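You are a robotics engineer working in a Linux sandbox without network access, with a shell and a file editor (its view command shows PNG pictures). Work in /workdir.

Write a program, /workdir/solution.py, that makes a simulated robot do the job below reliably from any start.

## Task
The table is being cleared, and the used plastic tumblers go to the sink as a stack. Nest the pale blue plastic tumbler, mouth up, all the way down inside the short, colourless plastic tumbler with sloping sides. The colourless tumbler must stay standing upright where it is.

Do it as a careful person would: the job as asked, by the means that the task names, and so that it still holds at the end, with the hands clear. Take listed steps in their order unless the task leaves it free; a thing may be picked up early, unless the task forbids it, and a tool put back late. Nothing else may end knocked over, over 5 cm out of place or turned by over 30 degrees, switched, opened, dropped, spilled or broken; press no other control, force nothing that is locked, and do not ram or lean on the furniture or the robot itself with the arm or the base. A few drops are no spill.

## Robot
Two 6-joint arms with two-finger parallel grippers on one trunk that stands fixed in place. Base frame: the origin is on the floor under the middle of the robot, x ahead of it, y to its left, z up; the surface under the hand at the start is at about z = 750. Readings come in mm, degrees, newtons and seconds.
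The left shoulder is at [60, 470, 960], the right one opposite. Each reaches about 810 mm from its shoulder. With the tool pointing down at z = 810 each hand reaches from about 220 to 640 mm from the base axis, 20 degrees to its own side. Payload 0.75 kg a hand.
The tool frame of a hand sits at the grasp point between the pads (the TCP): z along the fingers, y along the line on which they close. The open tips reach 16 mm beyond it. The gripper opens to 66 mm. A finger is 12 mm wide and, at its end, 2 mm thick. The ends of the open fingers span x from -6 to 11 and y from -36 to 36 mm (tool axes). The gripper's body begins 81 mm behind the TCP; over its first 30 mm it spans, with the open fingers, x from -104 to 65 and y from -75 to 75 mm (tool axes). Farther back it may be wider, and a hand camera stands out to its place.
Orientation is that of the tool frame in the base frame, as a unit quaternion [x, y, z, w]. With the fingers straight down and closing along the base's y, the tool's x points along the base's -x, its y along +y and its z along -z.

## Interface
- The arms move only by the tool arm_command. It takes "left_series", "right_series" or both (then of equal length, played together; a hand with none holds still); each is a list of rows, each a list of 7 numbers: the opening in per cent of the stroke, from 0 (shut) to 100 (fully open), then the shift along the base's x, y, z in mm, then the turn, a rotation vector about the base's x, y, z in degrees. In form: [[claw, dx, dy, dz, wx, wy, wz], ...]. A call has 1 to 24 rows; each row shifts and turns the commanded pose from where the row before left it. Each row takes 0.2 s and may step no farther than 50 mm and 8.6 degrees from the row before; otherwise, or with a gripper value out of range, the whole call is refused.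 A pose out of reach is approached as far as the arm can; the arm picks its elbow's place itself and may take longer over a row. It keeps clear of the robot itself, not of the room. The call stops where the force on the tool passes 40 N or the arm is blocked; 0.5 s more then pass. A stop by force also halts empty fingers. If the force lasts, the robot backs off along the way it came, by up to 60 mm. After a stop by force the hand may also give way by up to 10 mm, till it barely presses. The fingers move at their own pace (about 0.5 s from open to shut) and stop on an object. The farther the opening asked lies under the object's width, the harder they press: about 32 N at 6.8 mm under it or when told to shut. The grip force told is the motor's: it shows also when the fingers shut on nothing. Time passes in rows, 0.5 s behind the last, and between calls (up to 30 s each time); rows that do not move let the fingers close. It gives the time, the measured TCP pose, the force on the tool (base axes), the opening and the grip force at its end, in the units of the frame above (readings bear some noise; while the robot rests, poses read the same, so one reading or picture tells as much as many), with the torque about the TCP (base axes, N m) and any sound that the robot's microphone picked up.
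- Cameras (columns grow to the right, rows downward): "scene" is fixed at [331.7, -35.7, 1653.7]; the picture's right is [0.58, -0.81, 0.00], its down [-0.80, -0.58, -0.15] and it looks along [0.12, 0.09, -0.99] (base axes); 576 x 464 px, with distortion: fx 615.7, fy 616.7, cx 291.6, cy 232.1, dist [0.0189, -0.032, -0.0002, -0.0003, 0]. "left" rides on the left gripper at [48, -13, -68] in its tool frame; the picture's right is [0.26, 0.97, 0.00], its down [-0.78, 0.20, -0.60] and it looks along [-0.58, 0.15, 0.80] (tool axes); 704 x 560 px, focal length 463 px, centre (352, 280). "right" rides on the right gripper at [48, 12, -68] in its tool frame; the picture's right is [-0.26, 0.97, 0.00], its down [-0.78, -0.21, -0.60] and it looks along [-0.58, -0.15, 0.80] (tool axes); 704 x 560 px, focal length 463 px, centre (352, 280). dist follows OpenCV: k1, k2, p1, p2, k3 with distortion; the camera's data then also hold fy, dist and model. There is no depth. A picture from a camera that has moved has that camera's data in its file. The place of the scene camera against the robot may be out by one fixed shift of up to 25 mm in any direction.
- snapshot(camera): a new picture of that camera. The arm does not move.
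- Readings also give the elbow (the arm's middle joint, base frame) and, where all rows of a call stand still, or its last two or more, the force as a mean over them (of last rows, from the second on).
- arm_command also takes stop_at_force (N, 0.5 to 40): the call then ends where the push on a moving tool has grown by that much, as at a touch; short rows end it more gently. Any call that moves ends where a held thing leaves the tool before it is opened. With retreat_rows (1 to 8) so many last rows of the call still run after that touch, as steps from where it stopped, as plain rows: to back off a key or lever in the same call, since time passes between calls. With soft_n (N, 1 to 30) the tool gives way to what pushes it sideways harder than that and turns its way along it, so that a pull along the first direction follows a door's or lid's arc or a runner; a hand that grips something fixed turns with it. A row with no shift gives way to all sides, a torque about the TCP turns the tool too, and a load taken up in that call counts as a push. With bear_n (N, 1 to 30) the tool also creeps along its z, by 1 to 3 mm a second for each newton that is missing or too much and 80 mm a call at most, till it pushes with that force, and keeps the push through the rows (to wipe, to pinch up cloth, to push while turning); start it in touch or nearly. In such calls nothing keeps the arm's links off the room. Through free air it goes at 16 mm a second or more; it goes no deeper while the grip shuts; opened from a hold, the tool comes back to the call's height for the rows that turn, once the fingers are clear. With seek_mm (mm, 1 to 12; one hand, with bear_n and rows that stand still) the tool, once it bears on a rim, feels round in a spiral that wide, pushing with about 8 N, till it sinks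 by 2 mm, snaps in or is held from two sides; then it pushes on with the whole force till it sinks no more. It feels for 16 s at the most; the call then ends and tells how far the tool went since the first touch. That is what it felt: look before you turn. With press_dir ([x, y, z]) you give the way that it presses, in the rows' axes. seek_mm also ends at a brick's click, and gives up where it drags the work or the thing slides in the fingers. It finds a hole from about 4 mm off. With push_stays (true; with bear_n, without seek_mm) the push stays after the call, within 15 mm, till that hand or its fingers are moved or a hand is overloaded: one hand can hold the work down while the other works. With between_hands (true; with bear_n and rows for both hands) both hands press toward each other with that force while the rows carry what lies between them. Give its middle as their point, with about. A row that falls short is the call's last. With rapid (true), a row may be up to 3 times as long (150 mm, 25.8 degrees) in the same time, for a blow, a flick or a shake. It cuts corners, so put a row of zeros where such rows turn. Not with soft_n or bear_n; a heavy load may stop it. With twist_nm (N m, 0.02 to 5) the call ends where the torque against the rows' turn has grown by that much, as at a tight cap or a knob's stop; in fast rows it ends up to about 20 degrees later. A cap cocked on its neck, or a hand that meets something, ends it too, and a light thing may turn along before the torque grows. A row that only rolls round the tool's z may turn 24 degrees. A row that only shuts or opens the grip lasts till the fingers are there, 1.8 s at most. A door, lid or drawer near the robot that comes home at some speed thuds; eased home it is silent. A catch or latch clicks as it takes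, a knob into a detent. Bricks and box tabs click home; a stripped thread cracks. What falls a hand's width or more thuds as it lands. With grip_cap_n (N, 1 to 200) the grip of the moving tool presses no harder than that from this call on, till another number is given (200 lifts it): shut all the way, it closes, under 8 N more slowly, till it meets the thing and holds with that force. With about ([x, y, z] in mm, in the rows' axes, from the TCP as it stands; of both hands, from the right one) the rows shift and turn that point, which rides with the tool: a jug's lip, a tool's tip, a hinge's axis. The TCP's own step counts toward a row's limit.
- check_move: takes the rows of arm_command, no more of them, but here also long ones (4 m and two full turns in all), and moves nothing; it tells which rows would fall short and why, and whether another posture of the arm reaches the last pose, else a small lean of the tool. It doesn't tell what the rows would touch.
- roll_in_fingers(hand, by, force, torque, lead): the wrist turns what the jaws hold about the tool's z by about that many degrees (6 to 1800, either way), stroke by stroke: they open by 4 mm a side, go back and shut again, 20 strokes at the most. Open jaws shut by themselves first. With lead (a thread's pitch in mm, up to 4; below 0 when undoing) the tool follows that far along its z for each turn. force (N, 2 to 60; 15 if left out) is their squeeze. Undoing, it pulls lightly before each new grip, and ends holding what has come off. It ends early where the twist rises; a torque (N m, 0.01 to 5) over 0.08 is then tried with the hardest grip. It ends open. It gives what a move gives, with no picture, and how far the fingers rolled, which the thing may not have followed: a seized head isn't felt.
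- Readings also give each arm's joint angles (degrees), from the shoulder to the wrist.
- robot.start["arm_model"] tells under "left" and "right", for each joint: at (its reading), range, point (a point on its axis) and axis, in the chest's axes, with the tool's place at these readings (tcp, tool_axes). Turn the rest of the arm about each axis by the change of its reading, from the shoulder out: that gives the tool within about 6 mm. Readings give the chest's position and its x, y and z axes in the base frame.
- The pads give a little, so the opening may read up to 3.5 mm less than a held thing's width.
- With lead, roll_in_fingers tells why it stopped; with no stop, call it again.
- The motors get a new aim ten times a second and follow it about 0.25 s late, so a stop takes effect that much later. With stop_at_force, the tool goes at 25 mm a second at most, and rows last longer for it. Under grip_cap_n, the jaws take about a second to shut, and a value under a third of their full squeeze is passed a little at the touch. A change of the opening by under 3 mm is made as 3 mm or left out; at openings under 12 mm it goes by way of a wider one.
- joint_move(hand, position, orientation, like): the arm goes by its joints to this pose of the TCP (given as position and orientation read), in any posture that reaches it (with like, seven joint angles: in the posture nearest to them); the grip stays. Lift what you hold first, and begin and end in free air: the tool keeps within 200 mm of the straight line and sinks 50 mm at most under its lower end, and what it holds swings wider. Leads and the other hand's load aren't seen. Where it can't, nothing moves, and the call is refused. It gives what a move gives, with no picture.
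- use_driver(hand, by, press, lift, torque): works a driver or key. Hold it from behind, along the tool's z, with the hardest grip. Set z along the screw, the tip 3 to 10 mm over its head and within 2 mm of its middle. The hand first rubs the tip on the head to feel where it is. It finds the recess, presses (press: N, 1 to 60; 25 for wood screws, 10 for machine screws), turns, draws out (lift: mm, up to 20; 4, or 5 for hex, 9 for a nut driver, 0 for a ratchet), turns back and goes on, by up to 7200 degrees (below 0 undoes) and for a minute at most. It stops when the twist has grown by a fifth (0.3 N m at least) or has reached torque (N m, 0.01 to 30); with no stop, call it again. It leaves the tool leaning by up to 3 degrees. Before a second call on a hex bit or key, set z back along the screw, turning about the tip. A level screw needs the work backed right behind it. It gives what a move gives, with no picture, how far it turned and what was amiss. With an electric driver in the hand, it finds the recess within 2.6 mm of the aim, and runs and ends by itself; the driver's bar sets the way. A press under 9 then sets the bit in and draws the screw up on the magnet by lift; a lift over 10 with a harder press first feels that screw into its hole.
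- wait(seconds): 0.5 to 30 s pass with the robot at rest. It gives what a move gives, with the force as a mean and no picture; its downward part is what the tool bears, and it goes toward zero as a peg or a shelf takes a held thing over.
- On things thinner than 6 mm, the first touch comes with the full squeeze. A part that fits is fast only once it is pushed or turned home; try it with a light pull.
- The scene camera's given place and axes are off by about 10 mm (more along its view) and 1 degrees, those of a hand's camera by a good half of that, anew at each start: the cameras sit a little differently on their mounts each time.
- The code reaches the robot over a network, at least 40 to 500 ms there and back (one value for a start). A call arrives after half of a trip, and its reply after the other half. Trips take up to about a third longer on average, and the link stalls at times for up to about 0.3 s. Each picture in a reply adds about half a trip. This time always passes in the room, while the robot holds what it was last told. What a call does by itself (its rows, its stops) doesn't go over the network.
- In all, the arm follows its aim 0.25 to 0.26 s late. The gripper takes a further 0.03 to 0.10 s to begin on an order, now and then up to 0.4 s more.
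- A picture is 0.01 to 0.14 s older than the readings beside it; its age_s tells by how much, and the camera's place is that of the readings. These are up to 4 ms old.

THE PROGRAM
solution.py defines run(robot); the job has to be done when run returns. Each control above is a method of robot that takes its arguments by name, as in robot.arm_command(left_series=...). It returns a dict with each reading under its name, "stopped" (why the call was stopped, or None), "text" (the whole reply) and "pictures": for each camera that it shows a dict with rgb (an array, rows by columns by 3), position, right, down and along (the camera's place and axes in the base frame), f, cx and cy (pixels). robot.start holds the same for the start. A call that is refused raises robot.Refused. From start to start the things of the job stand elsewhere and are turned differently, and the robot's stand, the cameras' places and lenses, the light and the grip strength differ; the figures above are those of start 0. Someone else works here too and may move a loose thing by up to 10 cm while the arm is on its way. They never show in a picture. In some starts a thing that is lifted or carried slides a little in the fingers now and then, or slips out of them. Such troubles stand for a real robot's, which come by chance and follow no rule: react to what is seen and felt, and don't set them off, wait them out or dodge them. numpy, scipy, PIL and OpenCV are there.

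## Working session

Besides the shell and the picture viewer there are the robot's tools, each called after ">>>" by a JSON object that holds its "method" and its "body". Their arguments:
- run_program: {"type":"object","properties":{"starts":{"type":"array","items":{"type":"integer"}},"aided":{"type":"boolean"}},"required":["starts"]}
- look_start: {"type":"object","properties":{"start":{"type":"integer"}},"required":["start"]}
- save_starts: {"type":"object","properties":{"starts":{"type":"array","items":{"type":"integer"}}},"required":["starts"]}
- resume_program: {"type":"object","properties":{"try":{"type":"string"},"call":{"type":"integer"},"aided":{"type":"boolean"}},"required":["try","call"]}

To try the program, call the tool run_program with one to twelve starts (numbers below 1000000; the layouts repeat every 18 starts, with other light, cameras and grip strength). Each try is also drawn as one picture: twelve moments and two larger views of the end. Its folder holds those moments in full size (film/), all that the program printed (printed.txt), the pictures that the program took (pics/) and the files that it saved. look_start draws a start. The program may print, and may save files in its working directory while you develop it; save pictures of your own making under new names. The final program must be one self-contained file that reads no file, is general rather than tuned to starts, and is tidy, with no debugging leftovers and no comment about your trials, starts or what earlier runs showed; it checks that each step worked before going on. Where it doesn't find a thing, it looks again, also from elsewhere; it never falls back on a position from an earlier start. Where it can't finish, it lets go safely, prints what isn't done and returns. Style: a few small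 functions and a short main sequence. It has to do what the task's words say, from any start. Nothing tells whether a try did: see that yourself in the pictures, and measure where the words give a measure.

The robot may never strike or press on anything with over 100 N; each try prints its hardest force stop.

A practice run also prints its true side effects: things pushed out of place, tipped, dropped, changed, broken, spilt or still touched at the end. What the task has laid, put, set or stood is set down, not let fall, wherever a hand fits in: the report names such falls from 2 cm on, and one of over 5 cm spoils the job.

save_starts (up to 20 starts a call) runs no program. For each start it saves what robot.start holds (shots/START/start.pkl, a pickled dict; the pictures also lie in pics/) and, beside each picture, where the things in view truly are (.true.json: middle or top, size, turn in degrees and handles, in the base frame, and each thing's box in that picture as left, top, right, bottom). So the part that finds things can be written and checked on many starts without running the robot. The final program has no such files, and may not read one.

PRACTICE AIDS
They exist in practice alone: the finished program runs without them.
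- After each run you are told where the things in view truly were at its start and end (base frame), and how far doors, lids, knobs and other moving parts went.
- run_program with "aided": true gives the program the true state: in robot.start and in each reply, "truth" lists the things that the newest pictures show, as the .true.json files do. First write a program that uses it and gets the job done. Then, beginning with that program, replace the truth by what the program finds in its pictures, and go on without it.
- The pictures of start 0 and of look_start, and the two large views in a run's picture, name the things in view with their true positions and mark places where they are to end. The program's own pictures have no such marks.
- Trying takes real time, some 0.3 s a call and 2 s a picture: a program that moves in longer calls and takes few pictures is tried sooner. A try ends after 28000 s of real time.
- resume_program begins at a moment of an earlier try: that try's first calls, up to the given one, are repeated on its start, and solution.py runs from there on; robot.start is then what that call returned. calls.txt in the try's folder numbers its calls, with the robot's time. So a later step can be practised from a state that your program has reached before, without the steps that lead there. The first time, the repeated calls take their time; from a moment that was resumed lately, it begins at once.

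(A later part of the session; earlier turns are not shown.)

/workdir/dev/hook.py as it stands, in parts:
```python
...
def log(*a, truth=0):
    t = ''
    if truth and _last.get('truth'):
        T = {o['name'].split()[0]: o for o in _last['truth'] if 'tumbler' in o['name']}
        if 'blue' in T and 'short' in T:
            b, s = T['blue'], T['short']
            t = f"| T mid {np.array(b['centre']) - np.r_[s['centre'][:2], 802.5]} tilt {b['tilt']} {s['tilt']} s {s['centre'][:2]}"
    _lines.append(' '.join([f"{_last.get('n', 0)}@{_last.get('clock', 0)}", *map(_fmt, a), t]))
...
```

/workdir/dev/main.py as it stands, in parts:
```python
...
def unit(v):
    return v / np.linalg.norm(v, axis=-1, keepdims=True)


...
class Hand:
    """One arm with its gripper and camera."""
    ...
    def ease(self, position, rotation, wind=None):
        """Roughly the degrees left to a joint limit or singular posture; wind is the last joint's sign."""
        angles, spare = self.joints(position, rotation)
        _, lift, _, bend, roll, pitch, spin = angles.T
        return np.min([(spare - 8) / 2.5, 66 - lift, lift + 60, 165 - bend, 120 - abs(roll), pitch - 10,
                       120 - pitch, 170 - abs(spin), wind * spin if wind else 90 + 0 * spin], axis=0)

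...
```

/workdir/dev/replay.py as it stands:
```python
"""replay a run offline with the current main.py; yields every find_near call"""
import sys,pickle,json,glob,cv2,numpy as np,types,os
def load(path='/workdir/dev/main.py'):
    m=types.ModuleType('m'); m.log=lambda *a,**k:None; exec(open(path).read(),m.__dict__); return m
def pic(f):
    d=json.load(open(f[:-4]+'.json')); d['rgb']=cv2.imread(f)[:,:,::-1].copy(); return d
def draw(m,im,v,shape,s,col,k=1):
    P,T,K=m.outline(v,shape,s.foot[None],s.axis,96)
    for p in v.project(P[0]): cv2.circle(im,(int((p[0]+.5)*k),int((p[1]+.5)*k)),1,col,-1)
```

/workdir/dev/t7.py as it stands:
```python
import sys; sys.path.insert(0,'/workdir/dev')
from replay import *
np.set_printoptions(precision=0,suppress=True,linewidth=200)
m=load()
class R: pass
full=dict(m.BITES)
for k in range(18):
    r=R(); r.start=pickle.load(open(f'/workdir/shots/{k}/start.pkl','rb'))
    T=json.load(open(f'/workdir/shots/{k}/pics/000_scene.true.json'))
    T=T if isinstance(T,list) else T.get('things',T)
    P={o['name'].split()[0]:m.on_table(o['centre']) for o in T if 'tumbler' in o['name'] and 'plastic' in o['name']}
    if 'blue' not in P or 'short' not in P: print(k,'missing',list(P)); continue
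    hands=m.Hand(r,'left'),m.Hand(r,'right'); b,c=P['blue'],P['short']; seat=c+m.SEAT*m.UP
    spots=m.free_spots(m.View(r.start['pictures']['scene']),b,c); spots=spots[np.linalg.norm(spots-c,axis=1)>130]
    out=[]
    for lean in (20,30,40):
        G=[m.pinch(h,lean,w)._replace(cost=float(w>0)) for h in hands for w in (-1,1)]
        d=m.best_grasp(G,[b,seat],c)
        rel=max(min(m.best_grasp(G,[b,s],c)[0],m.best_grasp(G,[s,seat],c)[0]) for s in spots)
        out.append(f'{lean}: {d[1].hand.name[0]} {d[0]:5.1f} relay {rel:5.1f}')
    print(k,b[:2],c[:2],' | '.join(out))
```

```bash
cd /workdir && sed -i 's/spots=m.free_spots(m.View(r.start\[.pictures.\]\[.scene.\]),b,c);/spots=m.grid((380,580,40),(-200,200,40),(750,750,1));/' dev/t7.py && python3 dev/t7.py; python3 dev/show.py 014_start100:22,23,25,26,27
```

```text
0 [510. 181.] [543. -73.] 20: l -29.8 relay   8.9 | 30: l -18.1 relay  12.0 | 40: l  -6.2 relay  11.9
1 [417. 146.] [355. -50.] 20: l  11.7 relay  11.7 | 30: l  12.0 relay  12.0 | 40: l  11.9 relay  11.9
2 [393. 159.] [558.  10.] 20: l -11.2 relay -11.2 | 30: l   0.6 relay   0.6 | 40: l  11.9 relay  11.9
3 [411. 166.] [320. -45.] 20: l  11.7 relay  11.7 | 30: l  11.9 relay  11.9 | 40: l  11.9 relay  11.9
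4 [450.  86.] [ 268. -171.] 20: l  -9.6 relay  11.7 | 30: l   2.2 relay  11.9 | 40: l  12.0 relay  12.0
5 [427.  51.] [ 384. -155.] 20: r   4.3 relay  11.7 | 30: r  12.0 relay  12.0 | 40: r  11.9 relay  11.9
6 [246.  44.] [434.  26.] 20: l  11.7 relay  11.7 | 30: r  12.0 relay  12.0 | 40: r  12.0 relay  12.0
7 [382.  50.] [ 321. -245.] 20: r  11.7 relay  11.7 | 30: r  11.9 relay  11.9 | 40: r  11.9 relay  11.9
8 [383. 222.] [ 354. -140.] 20: l -10.9 relay  11.7 | 30: l   0.9 relay  11.9 | 40: l  11.9 relay  11.9
9 [278. 130.] [ 280. -112.] 20: l  10.0 relay  11.7 | 30: r  12.0 relay  12.0 | 40: l  11.9 relay  12.0
10 [550.  90.] [ 419. -188.] 20: r -36.5 relay  10.8 | 30: r -24.8 relay  12.0 | 40: r -13.0 relay  11.9
11 [340.  79.] [ 308. -131.] 20: r  11.7 relay  11.7 | 30: r  12.0 relay  12.0 | 40: l  11.9 relay  12.0
12 [469.  -7.] [ 331. -129.] 20: r  11.7 relay  11.7 | 30: r  12.0 relay  12.0 | 40: l  12.0 relay  12.0
13 [474. 275.] [344.  -8.] 20: l  11.7 relay  11.7 | 30: l  11.9 relay  11.9 | 40: l  11.9 relay  11.9
14 [300. 204.] [ 267. -141.] 20: l   1.3 relay  11.7 | 30: l  11.9 relay  11.9 | 40: l  11.9 relay  11.9
15 [439. 159.] [465. -65.] 20: l  -8.5 relay  11.7 | 30: l   3.3 relay  12.0 | 40: l  11.9 relay  11.9
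16 [526.  88.] [383. -37.] 20: l  11.7 relay  11.7 | 30: l  12.0 relay  12.0 | 40: l  12.0 relay  12.0
17 [447.  63.] [ 396. -213.] 20: r  -3.8 relay  11.7 | 30: r   8.0 relay  12.0 | 40: r  11.9 relay  11.9
014_start100 57 ['nest', 'lower_in', 'find_near'] blue 0.73 0.73 [0. 0. 0.] [-2.35 -4.7  57.06]
014_start100 60 ['nest', 'view_stack', 'find_near'] colourless 0.6 0.6 [0. 0. 0.] [-1.84 -4.7  57.08]
014_start100 60 ['nest', 'view_stack', '<genexpr>'] blue 0.38 0.38 [0. 0. 0.] [ 3.7  -8.72 56.51]
014_start100 67 ['settle', 'view_stack', 'find_near'] colourless 0.67 0.67 [0. 0. 0.] [-2.11 -4.18 57.11]
014_start100 67 ['settle', 'view_stack', '<genexpr>'] blue 0.82 0.82 [0. 0. 0.] [-2.16 -4.48 57.08]
```

View /workdir/v/a.jpg

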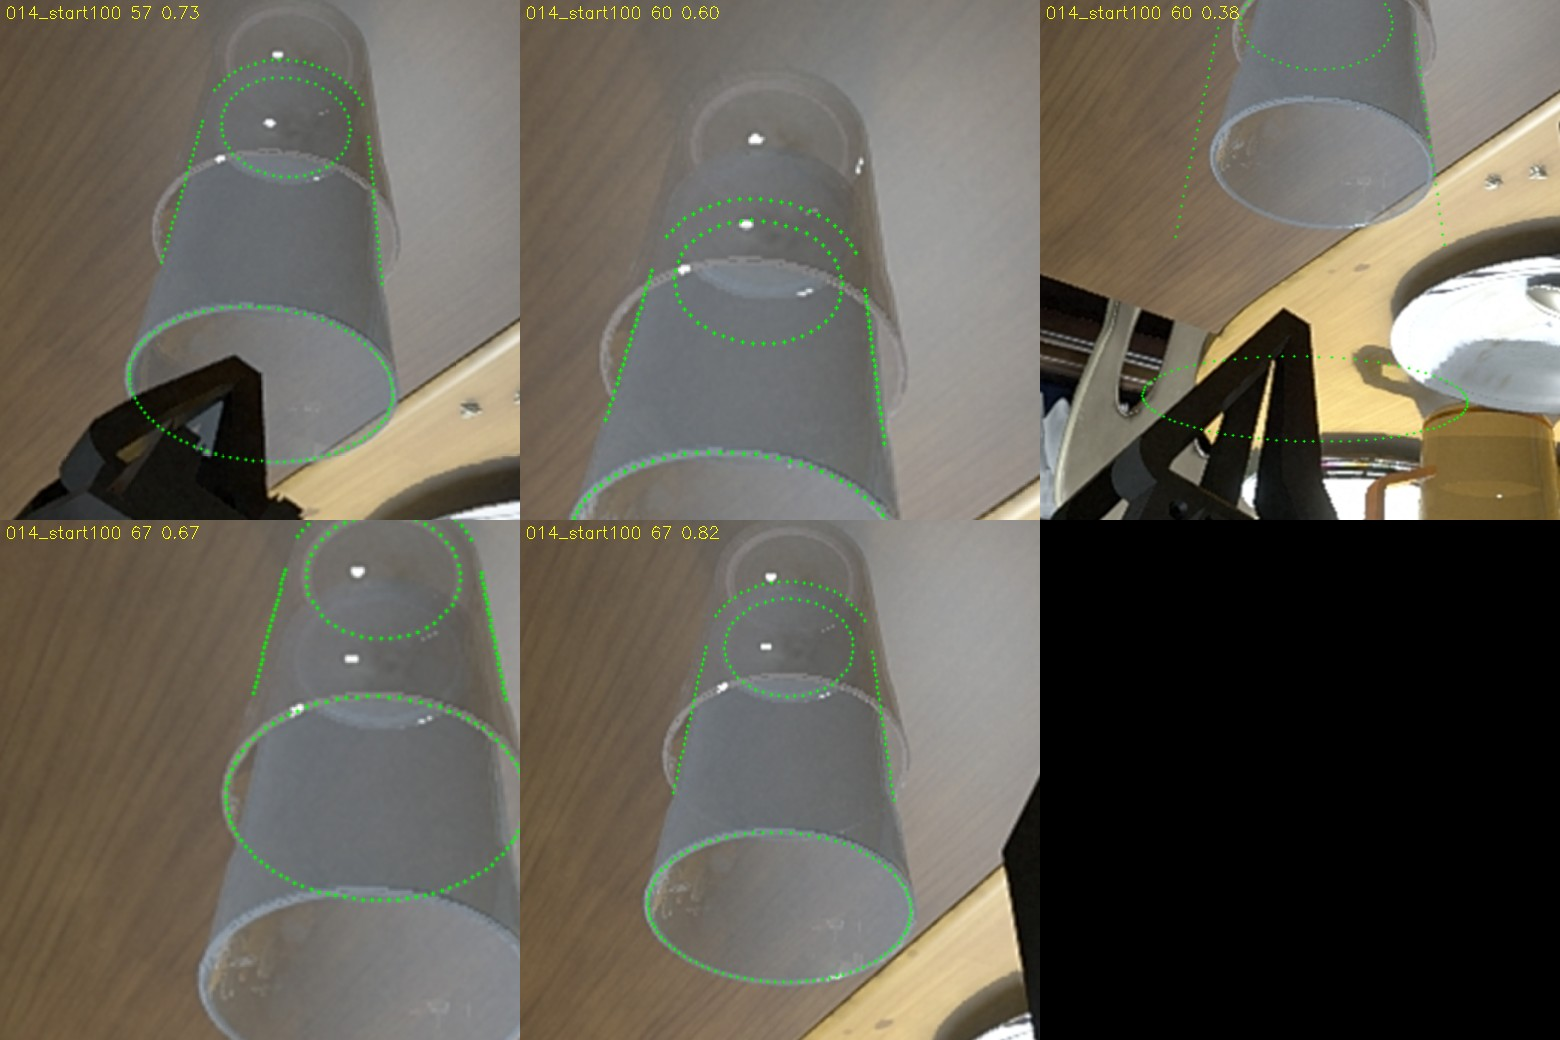

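```bash
cd /workdir && ls runs/011_start3114/pics | head -40 | tr '\n' ' '; head -30 runs/011_start3114/calls.txt | cut -c1-150; cat runs/011_start3114/log.txt | head -30; cat dev/mont.py
```

```text
000_left.json 000_left.png 000_right.json 000_right.png 000_scene.json 000_scene.png 001_scene.json 001_scene.png 005_left.json 005_left.png 006_left.json 006_left.png 009_left.json 009_left.png 011_left.json 011_left.png 013_left.json 013_left.png 015_left.json 015_left.png 023_scene.json 023_scene.png 024_scene.json 024_scene.png 027_left.json 027_left.png 031_right.json 031_right.png 035_left.json 035_left.png 039_right.json 039_right.png 043_left.json 043_left.png 047_right.json 047_right.png 051_left.json 051_left.png 053_scene.json 053_scene.png 1 0.1 s snapshot
2 6.2 s joint_move
3 8.8 s joint_move
4 8.9 s snapshot
5 9.3 s snapshot
6 11.8 s arm_command
7 11.9 s snapshot
8 13.0 s arm_command
9 13.1 s snapshot
10 14.9 s arm_command
11 15.0 s snapshot
12 15.9 s arm_command
13 16.0 s snapshot
14 17.5 s arm_command
15 19.6 s arm_command
16 20.8 s arm_command
17 22.4 s arm_command
18 24.9 s joint_move
19 25.0 s snapshot
20 29.2 s snapshot
21 35.2 s joint_move
22 35.3 s snapshot
23 36.9 s joint_move
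24 48.5 s joint_move
25 48.6 s snapshot
26 50.1 s joint_move
27 62.1 s joint_move
28 62.2 s snapshot
29 64.1 s joint_move
30 75.8 s joint_move
1@None plan [497.4 189.0 750.0] [528.8 -64.7 750.0] [10.5] 
1@None grasp left 50 -1 [528.8 -64.7 782.0] 
4@None offset left [-9.1 4.6 3.9] 84.3 
5@None pick [16.7 8.1 -133.2] [2.2 0.7 57.3] 0.93 
7@None pick [2.3 1.6 -69.1] [1.9 0.6 57.3] 0.80 
9@None pick [-0.1 0.7 -50.1] [1.8 0.5 57.3] 0.76 
11@None pick [0.5 2.0 -4.8] [1.5 0.3 57.3] 0.85 
13@None pick [0.44 0.79 -0.07] [1.4 0.3 57.3] 0.87 
14@17.5 shut 5.9 [19.3 11.5 -0.4] 
15@19.6 STOPPED arm_command stopped in row 5 (left hand): the held thing left the tool; the commanded pose is now the measured one 
15@19.6 TROUBLE the left hand was stopped: stopped in row 5 (left hand): the held thing left the tool; the commanded pose is now the measured one 
40@None end [-8.5 8.6 47.1] 20.3 0.82 0.39 
40@None TROUBLE a tumbler was not seen standing on the table 
63@None end [-17.6 31.8 57.3] 23.0 0.80 0.36 
63@None TROUBLE a tumbler was not seen standing on the table 
86@None end [26.7 -30.0 20.4] 25.9 0.85 0.41 
86@None TROUBLE a tumbler was not seen standing on the table 
import sys,cv2,numpy as np,os
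out,cols,w=sys.argv[1],int(sys.argv[2]),int(sys.argv[3])
ims=[]
for f in sys.argv[4:]:
    im=cv2.imread(f); im=cv2.resize(im,(w,int(w*560/704)),interpolation=cv2.INTER_AREA)
    im=(255*(im/255.)**0.75).astype(np.uint8)
    cv2.putText(im,os.path.basename(f)[:-4],(5,20),0,0.6,(0,255,0),1); ims.append(im)
while len(ims)%cols: ims.append(ims[0]*0)
cv2.imwrite(out,np.vstack([np.hstack(ims[i:i+cols]) for i in range(0,len(ims),cols)]),[1,90])
```

```bash
cd /workdir && P=runs/011_start3114/pics; python3 dev/mont.py v/a.jpg 2 700 $P/024_scene.png $P/027_left.png $P/043_left.png $P/039_right.png
```

```text
(no output)
```

View /workdir/v/a.jpg

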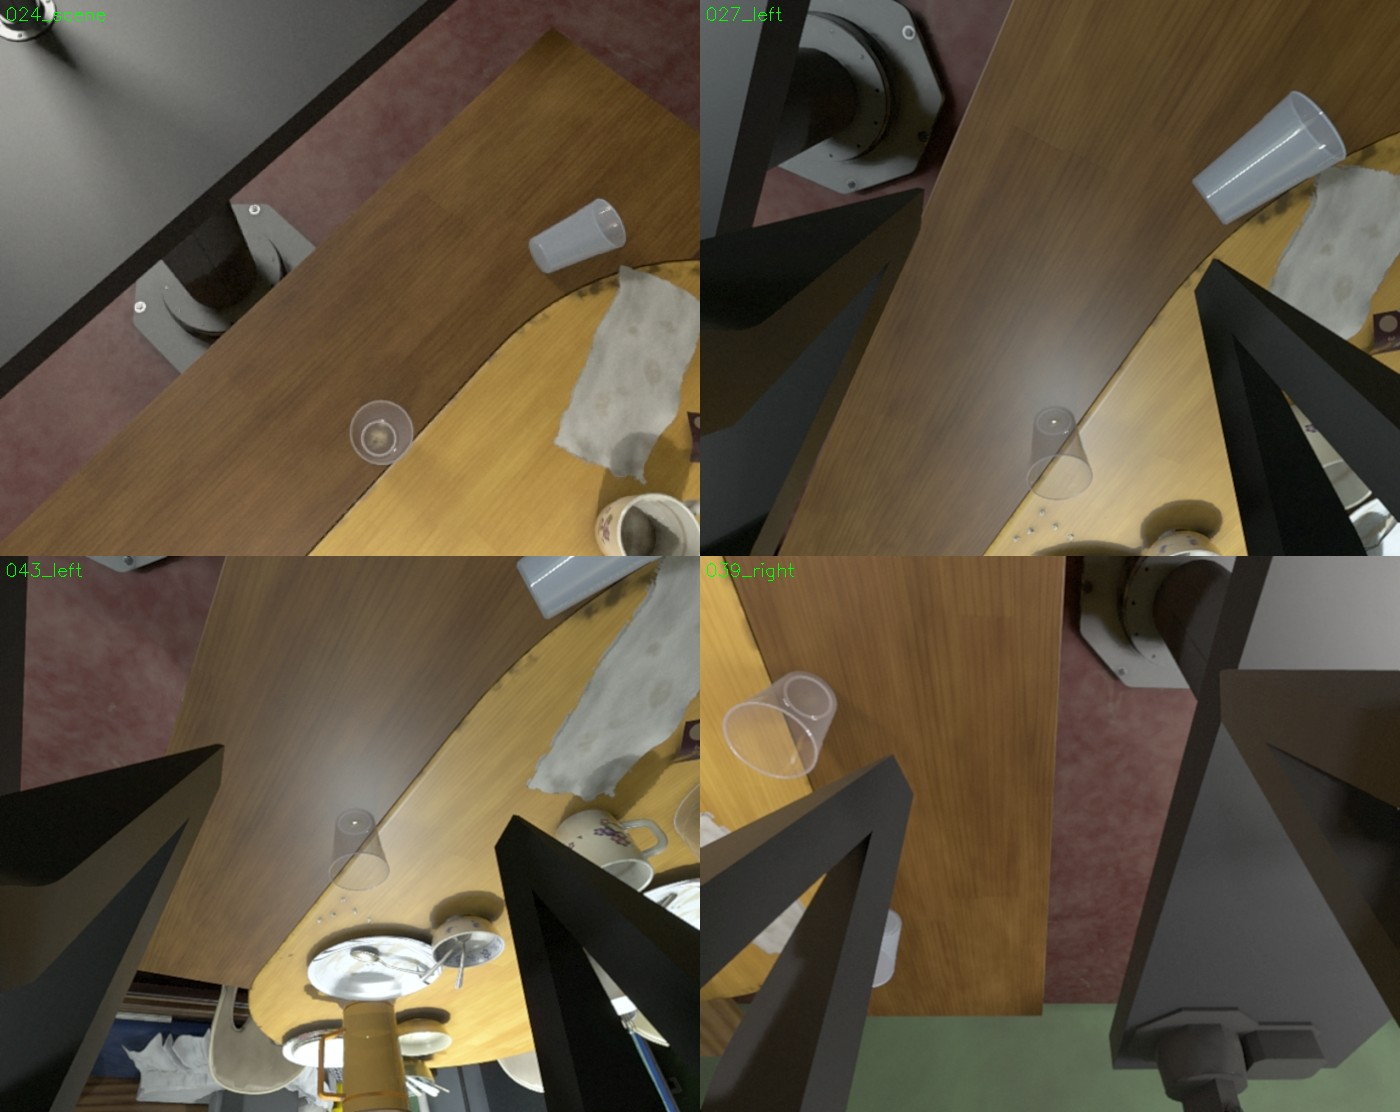

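```bash
cd /workdir && cat > dev/low.py <<'E'
import sys,glob,re,numpy as np
for p in sys.argv[1:]:
  for d in sorted(glob.glob(f'/workdir/runs/{p}_*'),key=lambda d:int(d.split('start')[1])):
    o=[];g=''
    for l in open(d+'/log.txt'):
        w=l.split()
        if len(w)>1 and w[1]=='grasp': g=w[2][0]+w[3]
        if len(w)>1 and w[1]=='lower':
            n=[float(x) for x in re.findall(r'-?\d+\.?\d*',l.split('lower')[1])]
            o.append(f'{n[2]:.0f}/{np.hypot(*n[:2]):.0f}/{np.hypot(*n[3:5]):.0f}')
    print(d.split('/')[-1][4:].ljust(12),g,' '.join(o))
E
python3 dev/low.py 010 011 014
```

```text
start100     r40 138/10/5 123/4/2 105/2/0 85/3/0 65/2/0 45/3/1 34/2/0 33/2/1 33/2/1
start101     r20 133/12/5 108/1/0 94/1/0 74/0/0 54/0/0 34/1/0 31/1/0
start102     r30 135/15/9 112/4/1 101/4/0 92/1/0 73/2/0 54/2/0 34/1/0 31/1/0
start103     l20 138/20/9 112/3/0 103/4/1 93/1/0 73/1/0 53/0/0 33/1/0 30/1/0
start104     l30 127/6/4 104/3/0 88/3/0 69/1/0 49/1/0 32/1/0
start105     l40 141/30/12 108/1/0 100/1/0 81/1/0 60/1/0 41/1/0 32/1/0
start106     l20 132/2/1 107/2/0 95/1/0 75/1/0 55/1/0 34/1/0 31/2/0
start107     r30 135/6/6 102/6/1 97/4/1 90/1/0 70/1/0 50/2/0 32/3/0
start108     r30 124/5/1 107/2/0 93/1/0 73/1/0 53/1/0 34/0/0 31/2/0
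start109     l20 136/5/2 112/2/1 98/1/0 78/1/0 56/1/0 38/1/0 31/0/0
start110     l40 138/43/16 107/7/1 89/4/1 109/1/0 95/1/1 59/5/1 40/2/0 37/2/1 35/1/1 35/1/0 42/3/1
start111     l20 137/4/3 108/2/0 101/3/0 81/1/0 60/9/5 34/4/0 32/2/0
start100     r20 149/24/14 114/20/13 114/4/2 102/3/1 82/6/3 59/0/0 40/2/1 32/1/0
start1112    l30 131/10/5 105/3/0 91/2/1 71/1/0 50/2/0 31/2/0
start2113    r30 134/9/6 107/3/0 96/1/0 77/1/0 56/2/0 37/1/0 32/1/0
start3114    l50 
start4115    r20 130/12/4 107/1/0 96/1/0 76/1/0 56/1/0 37/2/0 31/1/0
start5116    l40 134/14/8 106/3/1 100/2/0 76/1/0 58/1/0 38/1/0 31/1/0
start60117   l40 143/14/7 109/0/0 101/2/0 81/2/0 61/3/0 41/2/0 31/1/0
start70118   l40 128/9/3 108/8/3 91/5/1 110/5/3 102/1/1 87/1/0 65/1/0 47/0/0 32/1/0
start80119   l20 137/10/5 108/4/3 94/1/0 78/1/0 57/1/0 38/0/0 32/1/0
start300122  l40 129/16/2 104/3/0 89/2/0 68/2/0 50/2/0 31/0/0
start500121  l20 134/13/8 106/3/0 98/2/0 78/1/0 60/1/0 38/1/0 31/1/0
start900120  r20 134/6/5 106/4/0 96/1/0 78/5/0 56/1/0 36/1/0 32/1/0
start0       r20 131/10/6 110/3/1 100/2/0 67/3/0 54/1/1 40/0/1 31/2/0
start2       l40 142/36/16 109/14/3 84/11/2 84/3/1 49/4/1 30/3/1
start4       l40 110/16/8 92/3/1 78/4/0 56/1/0 38/1/0 32/1/0
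start8       l40 130/15/6 105/3/1 94/1/0 78/0/0 58/1/0 38/3/1 31/1/0
start15      l40 144/31/15 106/3/1 93/2/0 63/4/1 43/5/2 42/2/1 32/0/0
start17      r40 134/7/8 111/3/0 102/3/0 80/3/0 61/2/1 41/3/0 32/0/0
start100     r20 140/13/8 124/0/1 106/3/0 95/1/0 75/1/0 55/1/0 34/2/1 31/1/0
start106     l20 140/4/3 124/3/1 105/1/0 85/1/0 65/1/0 44/6/3 31/2/1
start3114    r30 140/31/16 120/2/2 101/2/1 60/4/2 37/3/0 32/2/0
```

```bash
cd /workdir && cat > dev/t8.py <<'E'
import sys; sys.path.insert(0,'/workdir/dev')
from replay import *
from scipy.spatial.transform import Rotation
np.set_printoptions(precision=0,suppress=True,linewidth=200)
m=load()
class R: pass
r=R(); r.start=pickle.load(open(f'/workdir/shots/0/start.pkl','rb'))
print([j.get('range') for j in r.start['arm_model']['left']['joints']] if 'joints' in r.start['arm_model']['left'] else r.start['arm_model']['left'])
hands=m.Hand(r,'left'),m.Hand(r,'right')
def pose(lean,flip,mid,h):
    a=np.array([np.cos(np.radians(h))*.996,np.sin(np.radians(h))*.996,.09]); n=m.unit(m.UP-a*a[2])
    s,c=np.sin(np.radians(lean)),np.cos(np.radians(lean))
    z=-c*a-s*n; x=flip*(s*a-c*n); return mid,np.column_stack([x,np.cross(z,x),z])
for opts in ([(50,-1)],[(50,-1),(60,-1)],[(50,-1),(60,-1),(55,1)],[(50,-1),(60,-1),(70,-1)],[(50,-1),(60,-1),(90,-1),(90,1),(115,1),(115,-1)]):
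    print(opts)
    for p in [(510,181),(550,290),(440,160),(400,60),(470,0),(550,90),(300,200),(300,0),(450,-100)]:
        row=''
        for h in range(0,360,10):
            best=-99
            for lean,flip in opts:
                P,Rm=pose(lean,flip,np.array([*p,780.]),h)
                for hand in hands: best=max(best,min(hand.ease(P,Rm),hand.ease(P+130*m.UP,Rm)))
            row+='#' if best>5 else '+' if best>0 else '.'
        print('  ',str(p).ljust(12),row)
E
python3 dev/t8.py
```

```text
{'at': [49.85, 6.09, 0.0, 73.43, -0.04, 101.16, 49.77], 'range': [[-175.0, 175.0], [-104.0, 70.0], [0.0, 0.0], [2.0, 178.0], [-175.0, 175.0], [-105.0, 126.0], [-175.0, 175.0]], 'point': [[60.0, 470.0, -48.0], [60.0, 470.0, 0.0], [60.0, 470.0, 0.0], [118.7, 400.4, 292.0], [245.5, 250.1, 328.3], [308.9, 174.9, 346.5], [308.1, 175.9, 241.8]], 'axis': [[0.0, 0.0, -1.0], [0.7644, 0.6447, 0.0], [0.0, 0.0, 0.0], [0.7644, 0.6447, 0.0], [-0.634, 0.7517, -0.1818], [0.7643, 0.6448, 0.0007], [0.0072, -0.0096, 0.9999]], 'slides': [False, False, False, False, False, False, False], 'tcp': [307.5, 176.8, 146.8], 'tool_axes': [[-1.0, 0.0005, 0.0064], [0.0006, 1.0, 0.0096], [-0.0064, 0.0096, -0.9999]]}
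[(50, -1)]
   (510, 181)   ....+#########..+########+..........
   (550, 290)   .....+#########...#########+........
   (440, 160)   ++###########...+###########+.......
   (400, 60)    ..+#########..+#########+#####+.....
   (470, 0)     .......+#####.#########.#####+......
   (550, 90)    ........+#####.######...............
   (300, 200)   ###########.....####################
   (300, 0)     .+########+..+#########+..+########+
   (450, -100)  ...........++########+..#########+..
[(50, -1), (60, -1)]
   (510, 181)   ...+##########+.##########+.........
   (550, 290)   ...+############.############+......
   (440, 160)   ##############.################+++##
   (400, 60)    .+###########.################+.....
   (470, 0)     .......+#####.#########.#####+......
   (550, 90)    ........+#####.######...............
   (300, 200)   ###########+...+####################
   (300, 0)     +##########++###########++##########
   (450, -100)  ...........+##########.+##########+.
[(50, -1), (60, -1), (55, 1)]
   (510, 181)   ...+###########+##########+.........
   (550, 290)   ...+############+############+......
   (440, 160)   ##############.################+++##
   (400, 60)    .+###########+################+.....
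   (470, 0)     .......+#####################+......
   (550, 90)    ........+############...............
   (300, 200)   ###########+...+####################
   (300, 0)     +##########++###########++##########
   (450, -100)  ...........+######################+.
[(50, -1), (60, -1), (70, -1)]
   (510, 181)   ++############+.############++......
   (550, 290)   +###############.###############++++
   (440, 160)   ##############.#####################
   (400, 60)    #############.################+...++
   (470, 0)     .......+#####.#########.#####+......
   (550, 90)    ........+#####.######...............
   (300, 200)   #############.+#####################
   (300, 0)     ####################################
   (450, -100)  +.......++############.+###########+
[(50, -1), (60, -1), (90, -1), (90, 1), (115, 1), (115, -1)]
   (510, 181)   ####################################
   (550, 290)   ####################################
   (440, 160)   ####################################
   (400, 60)    ####################################
   (470, 0)     #############.#########.############
   (550, 90)    ##+.....+#####.######.....+#########
   (300, 200)   ####################################
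   (300, 0)     ####################################
   (450, -100)  ####################################
```

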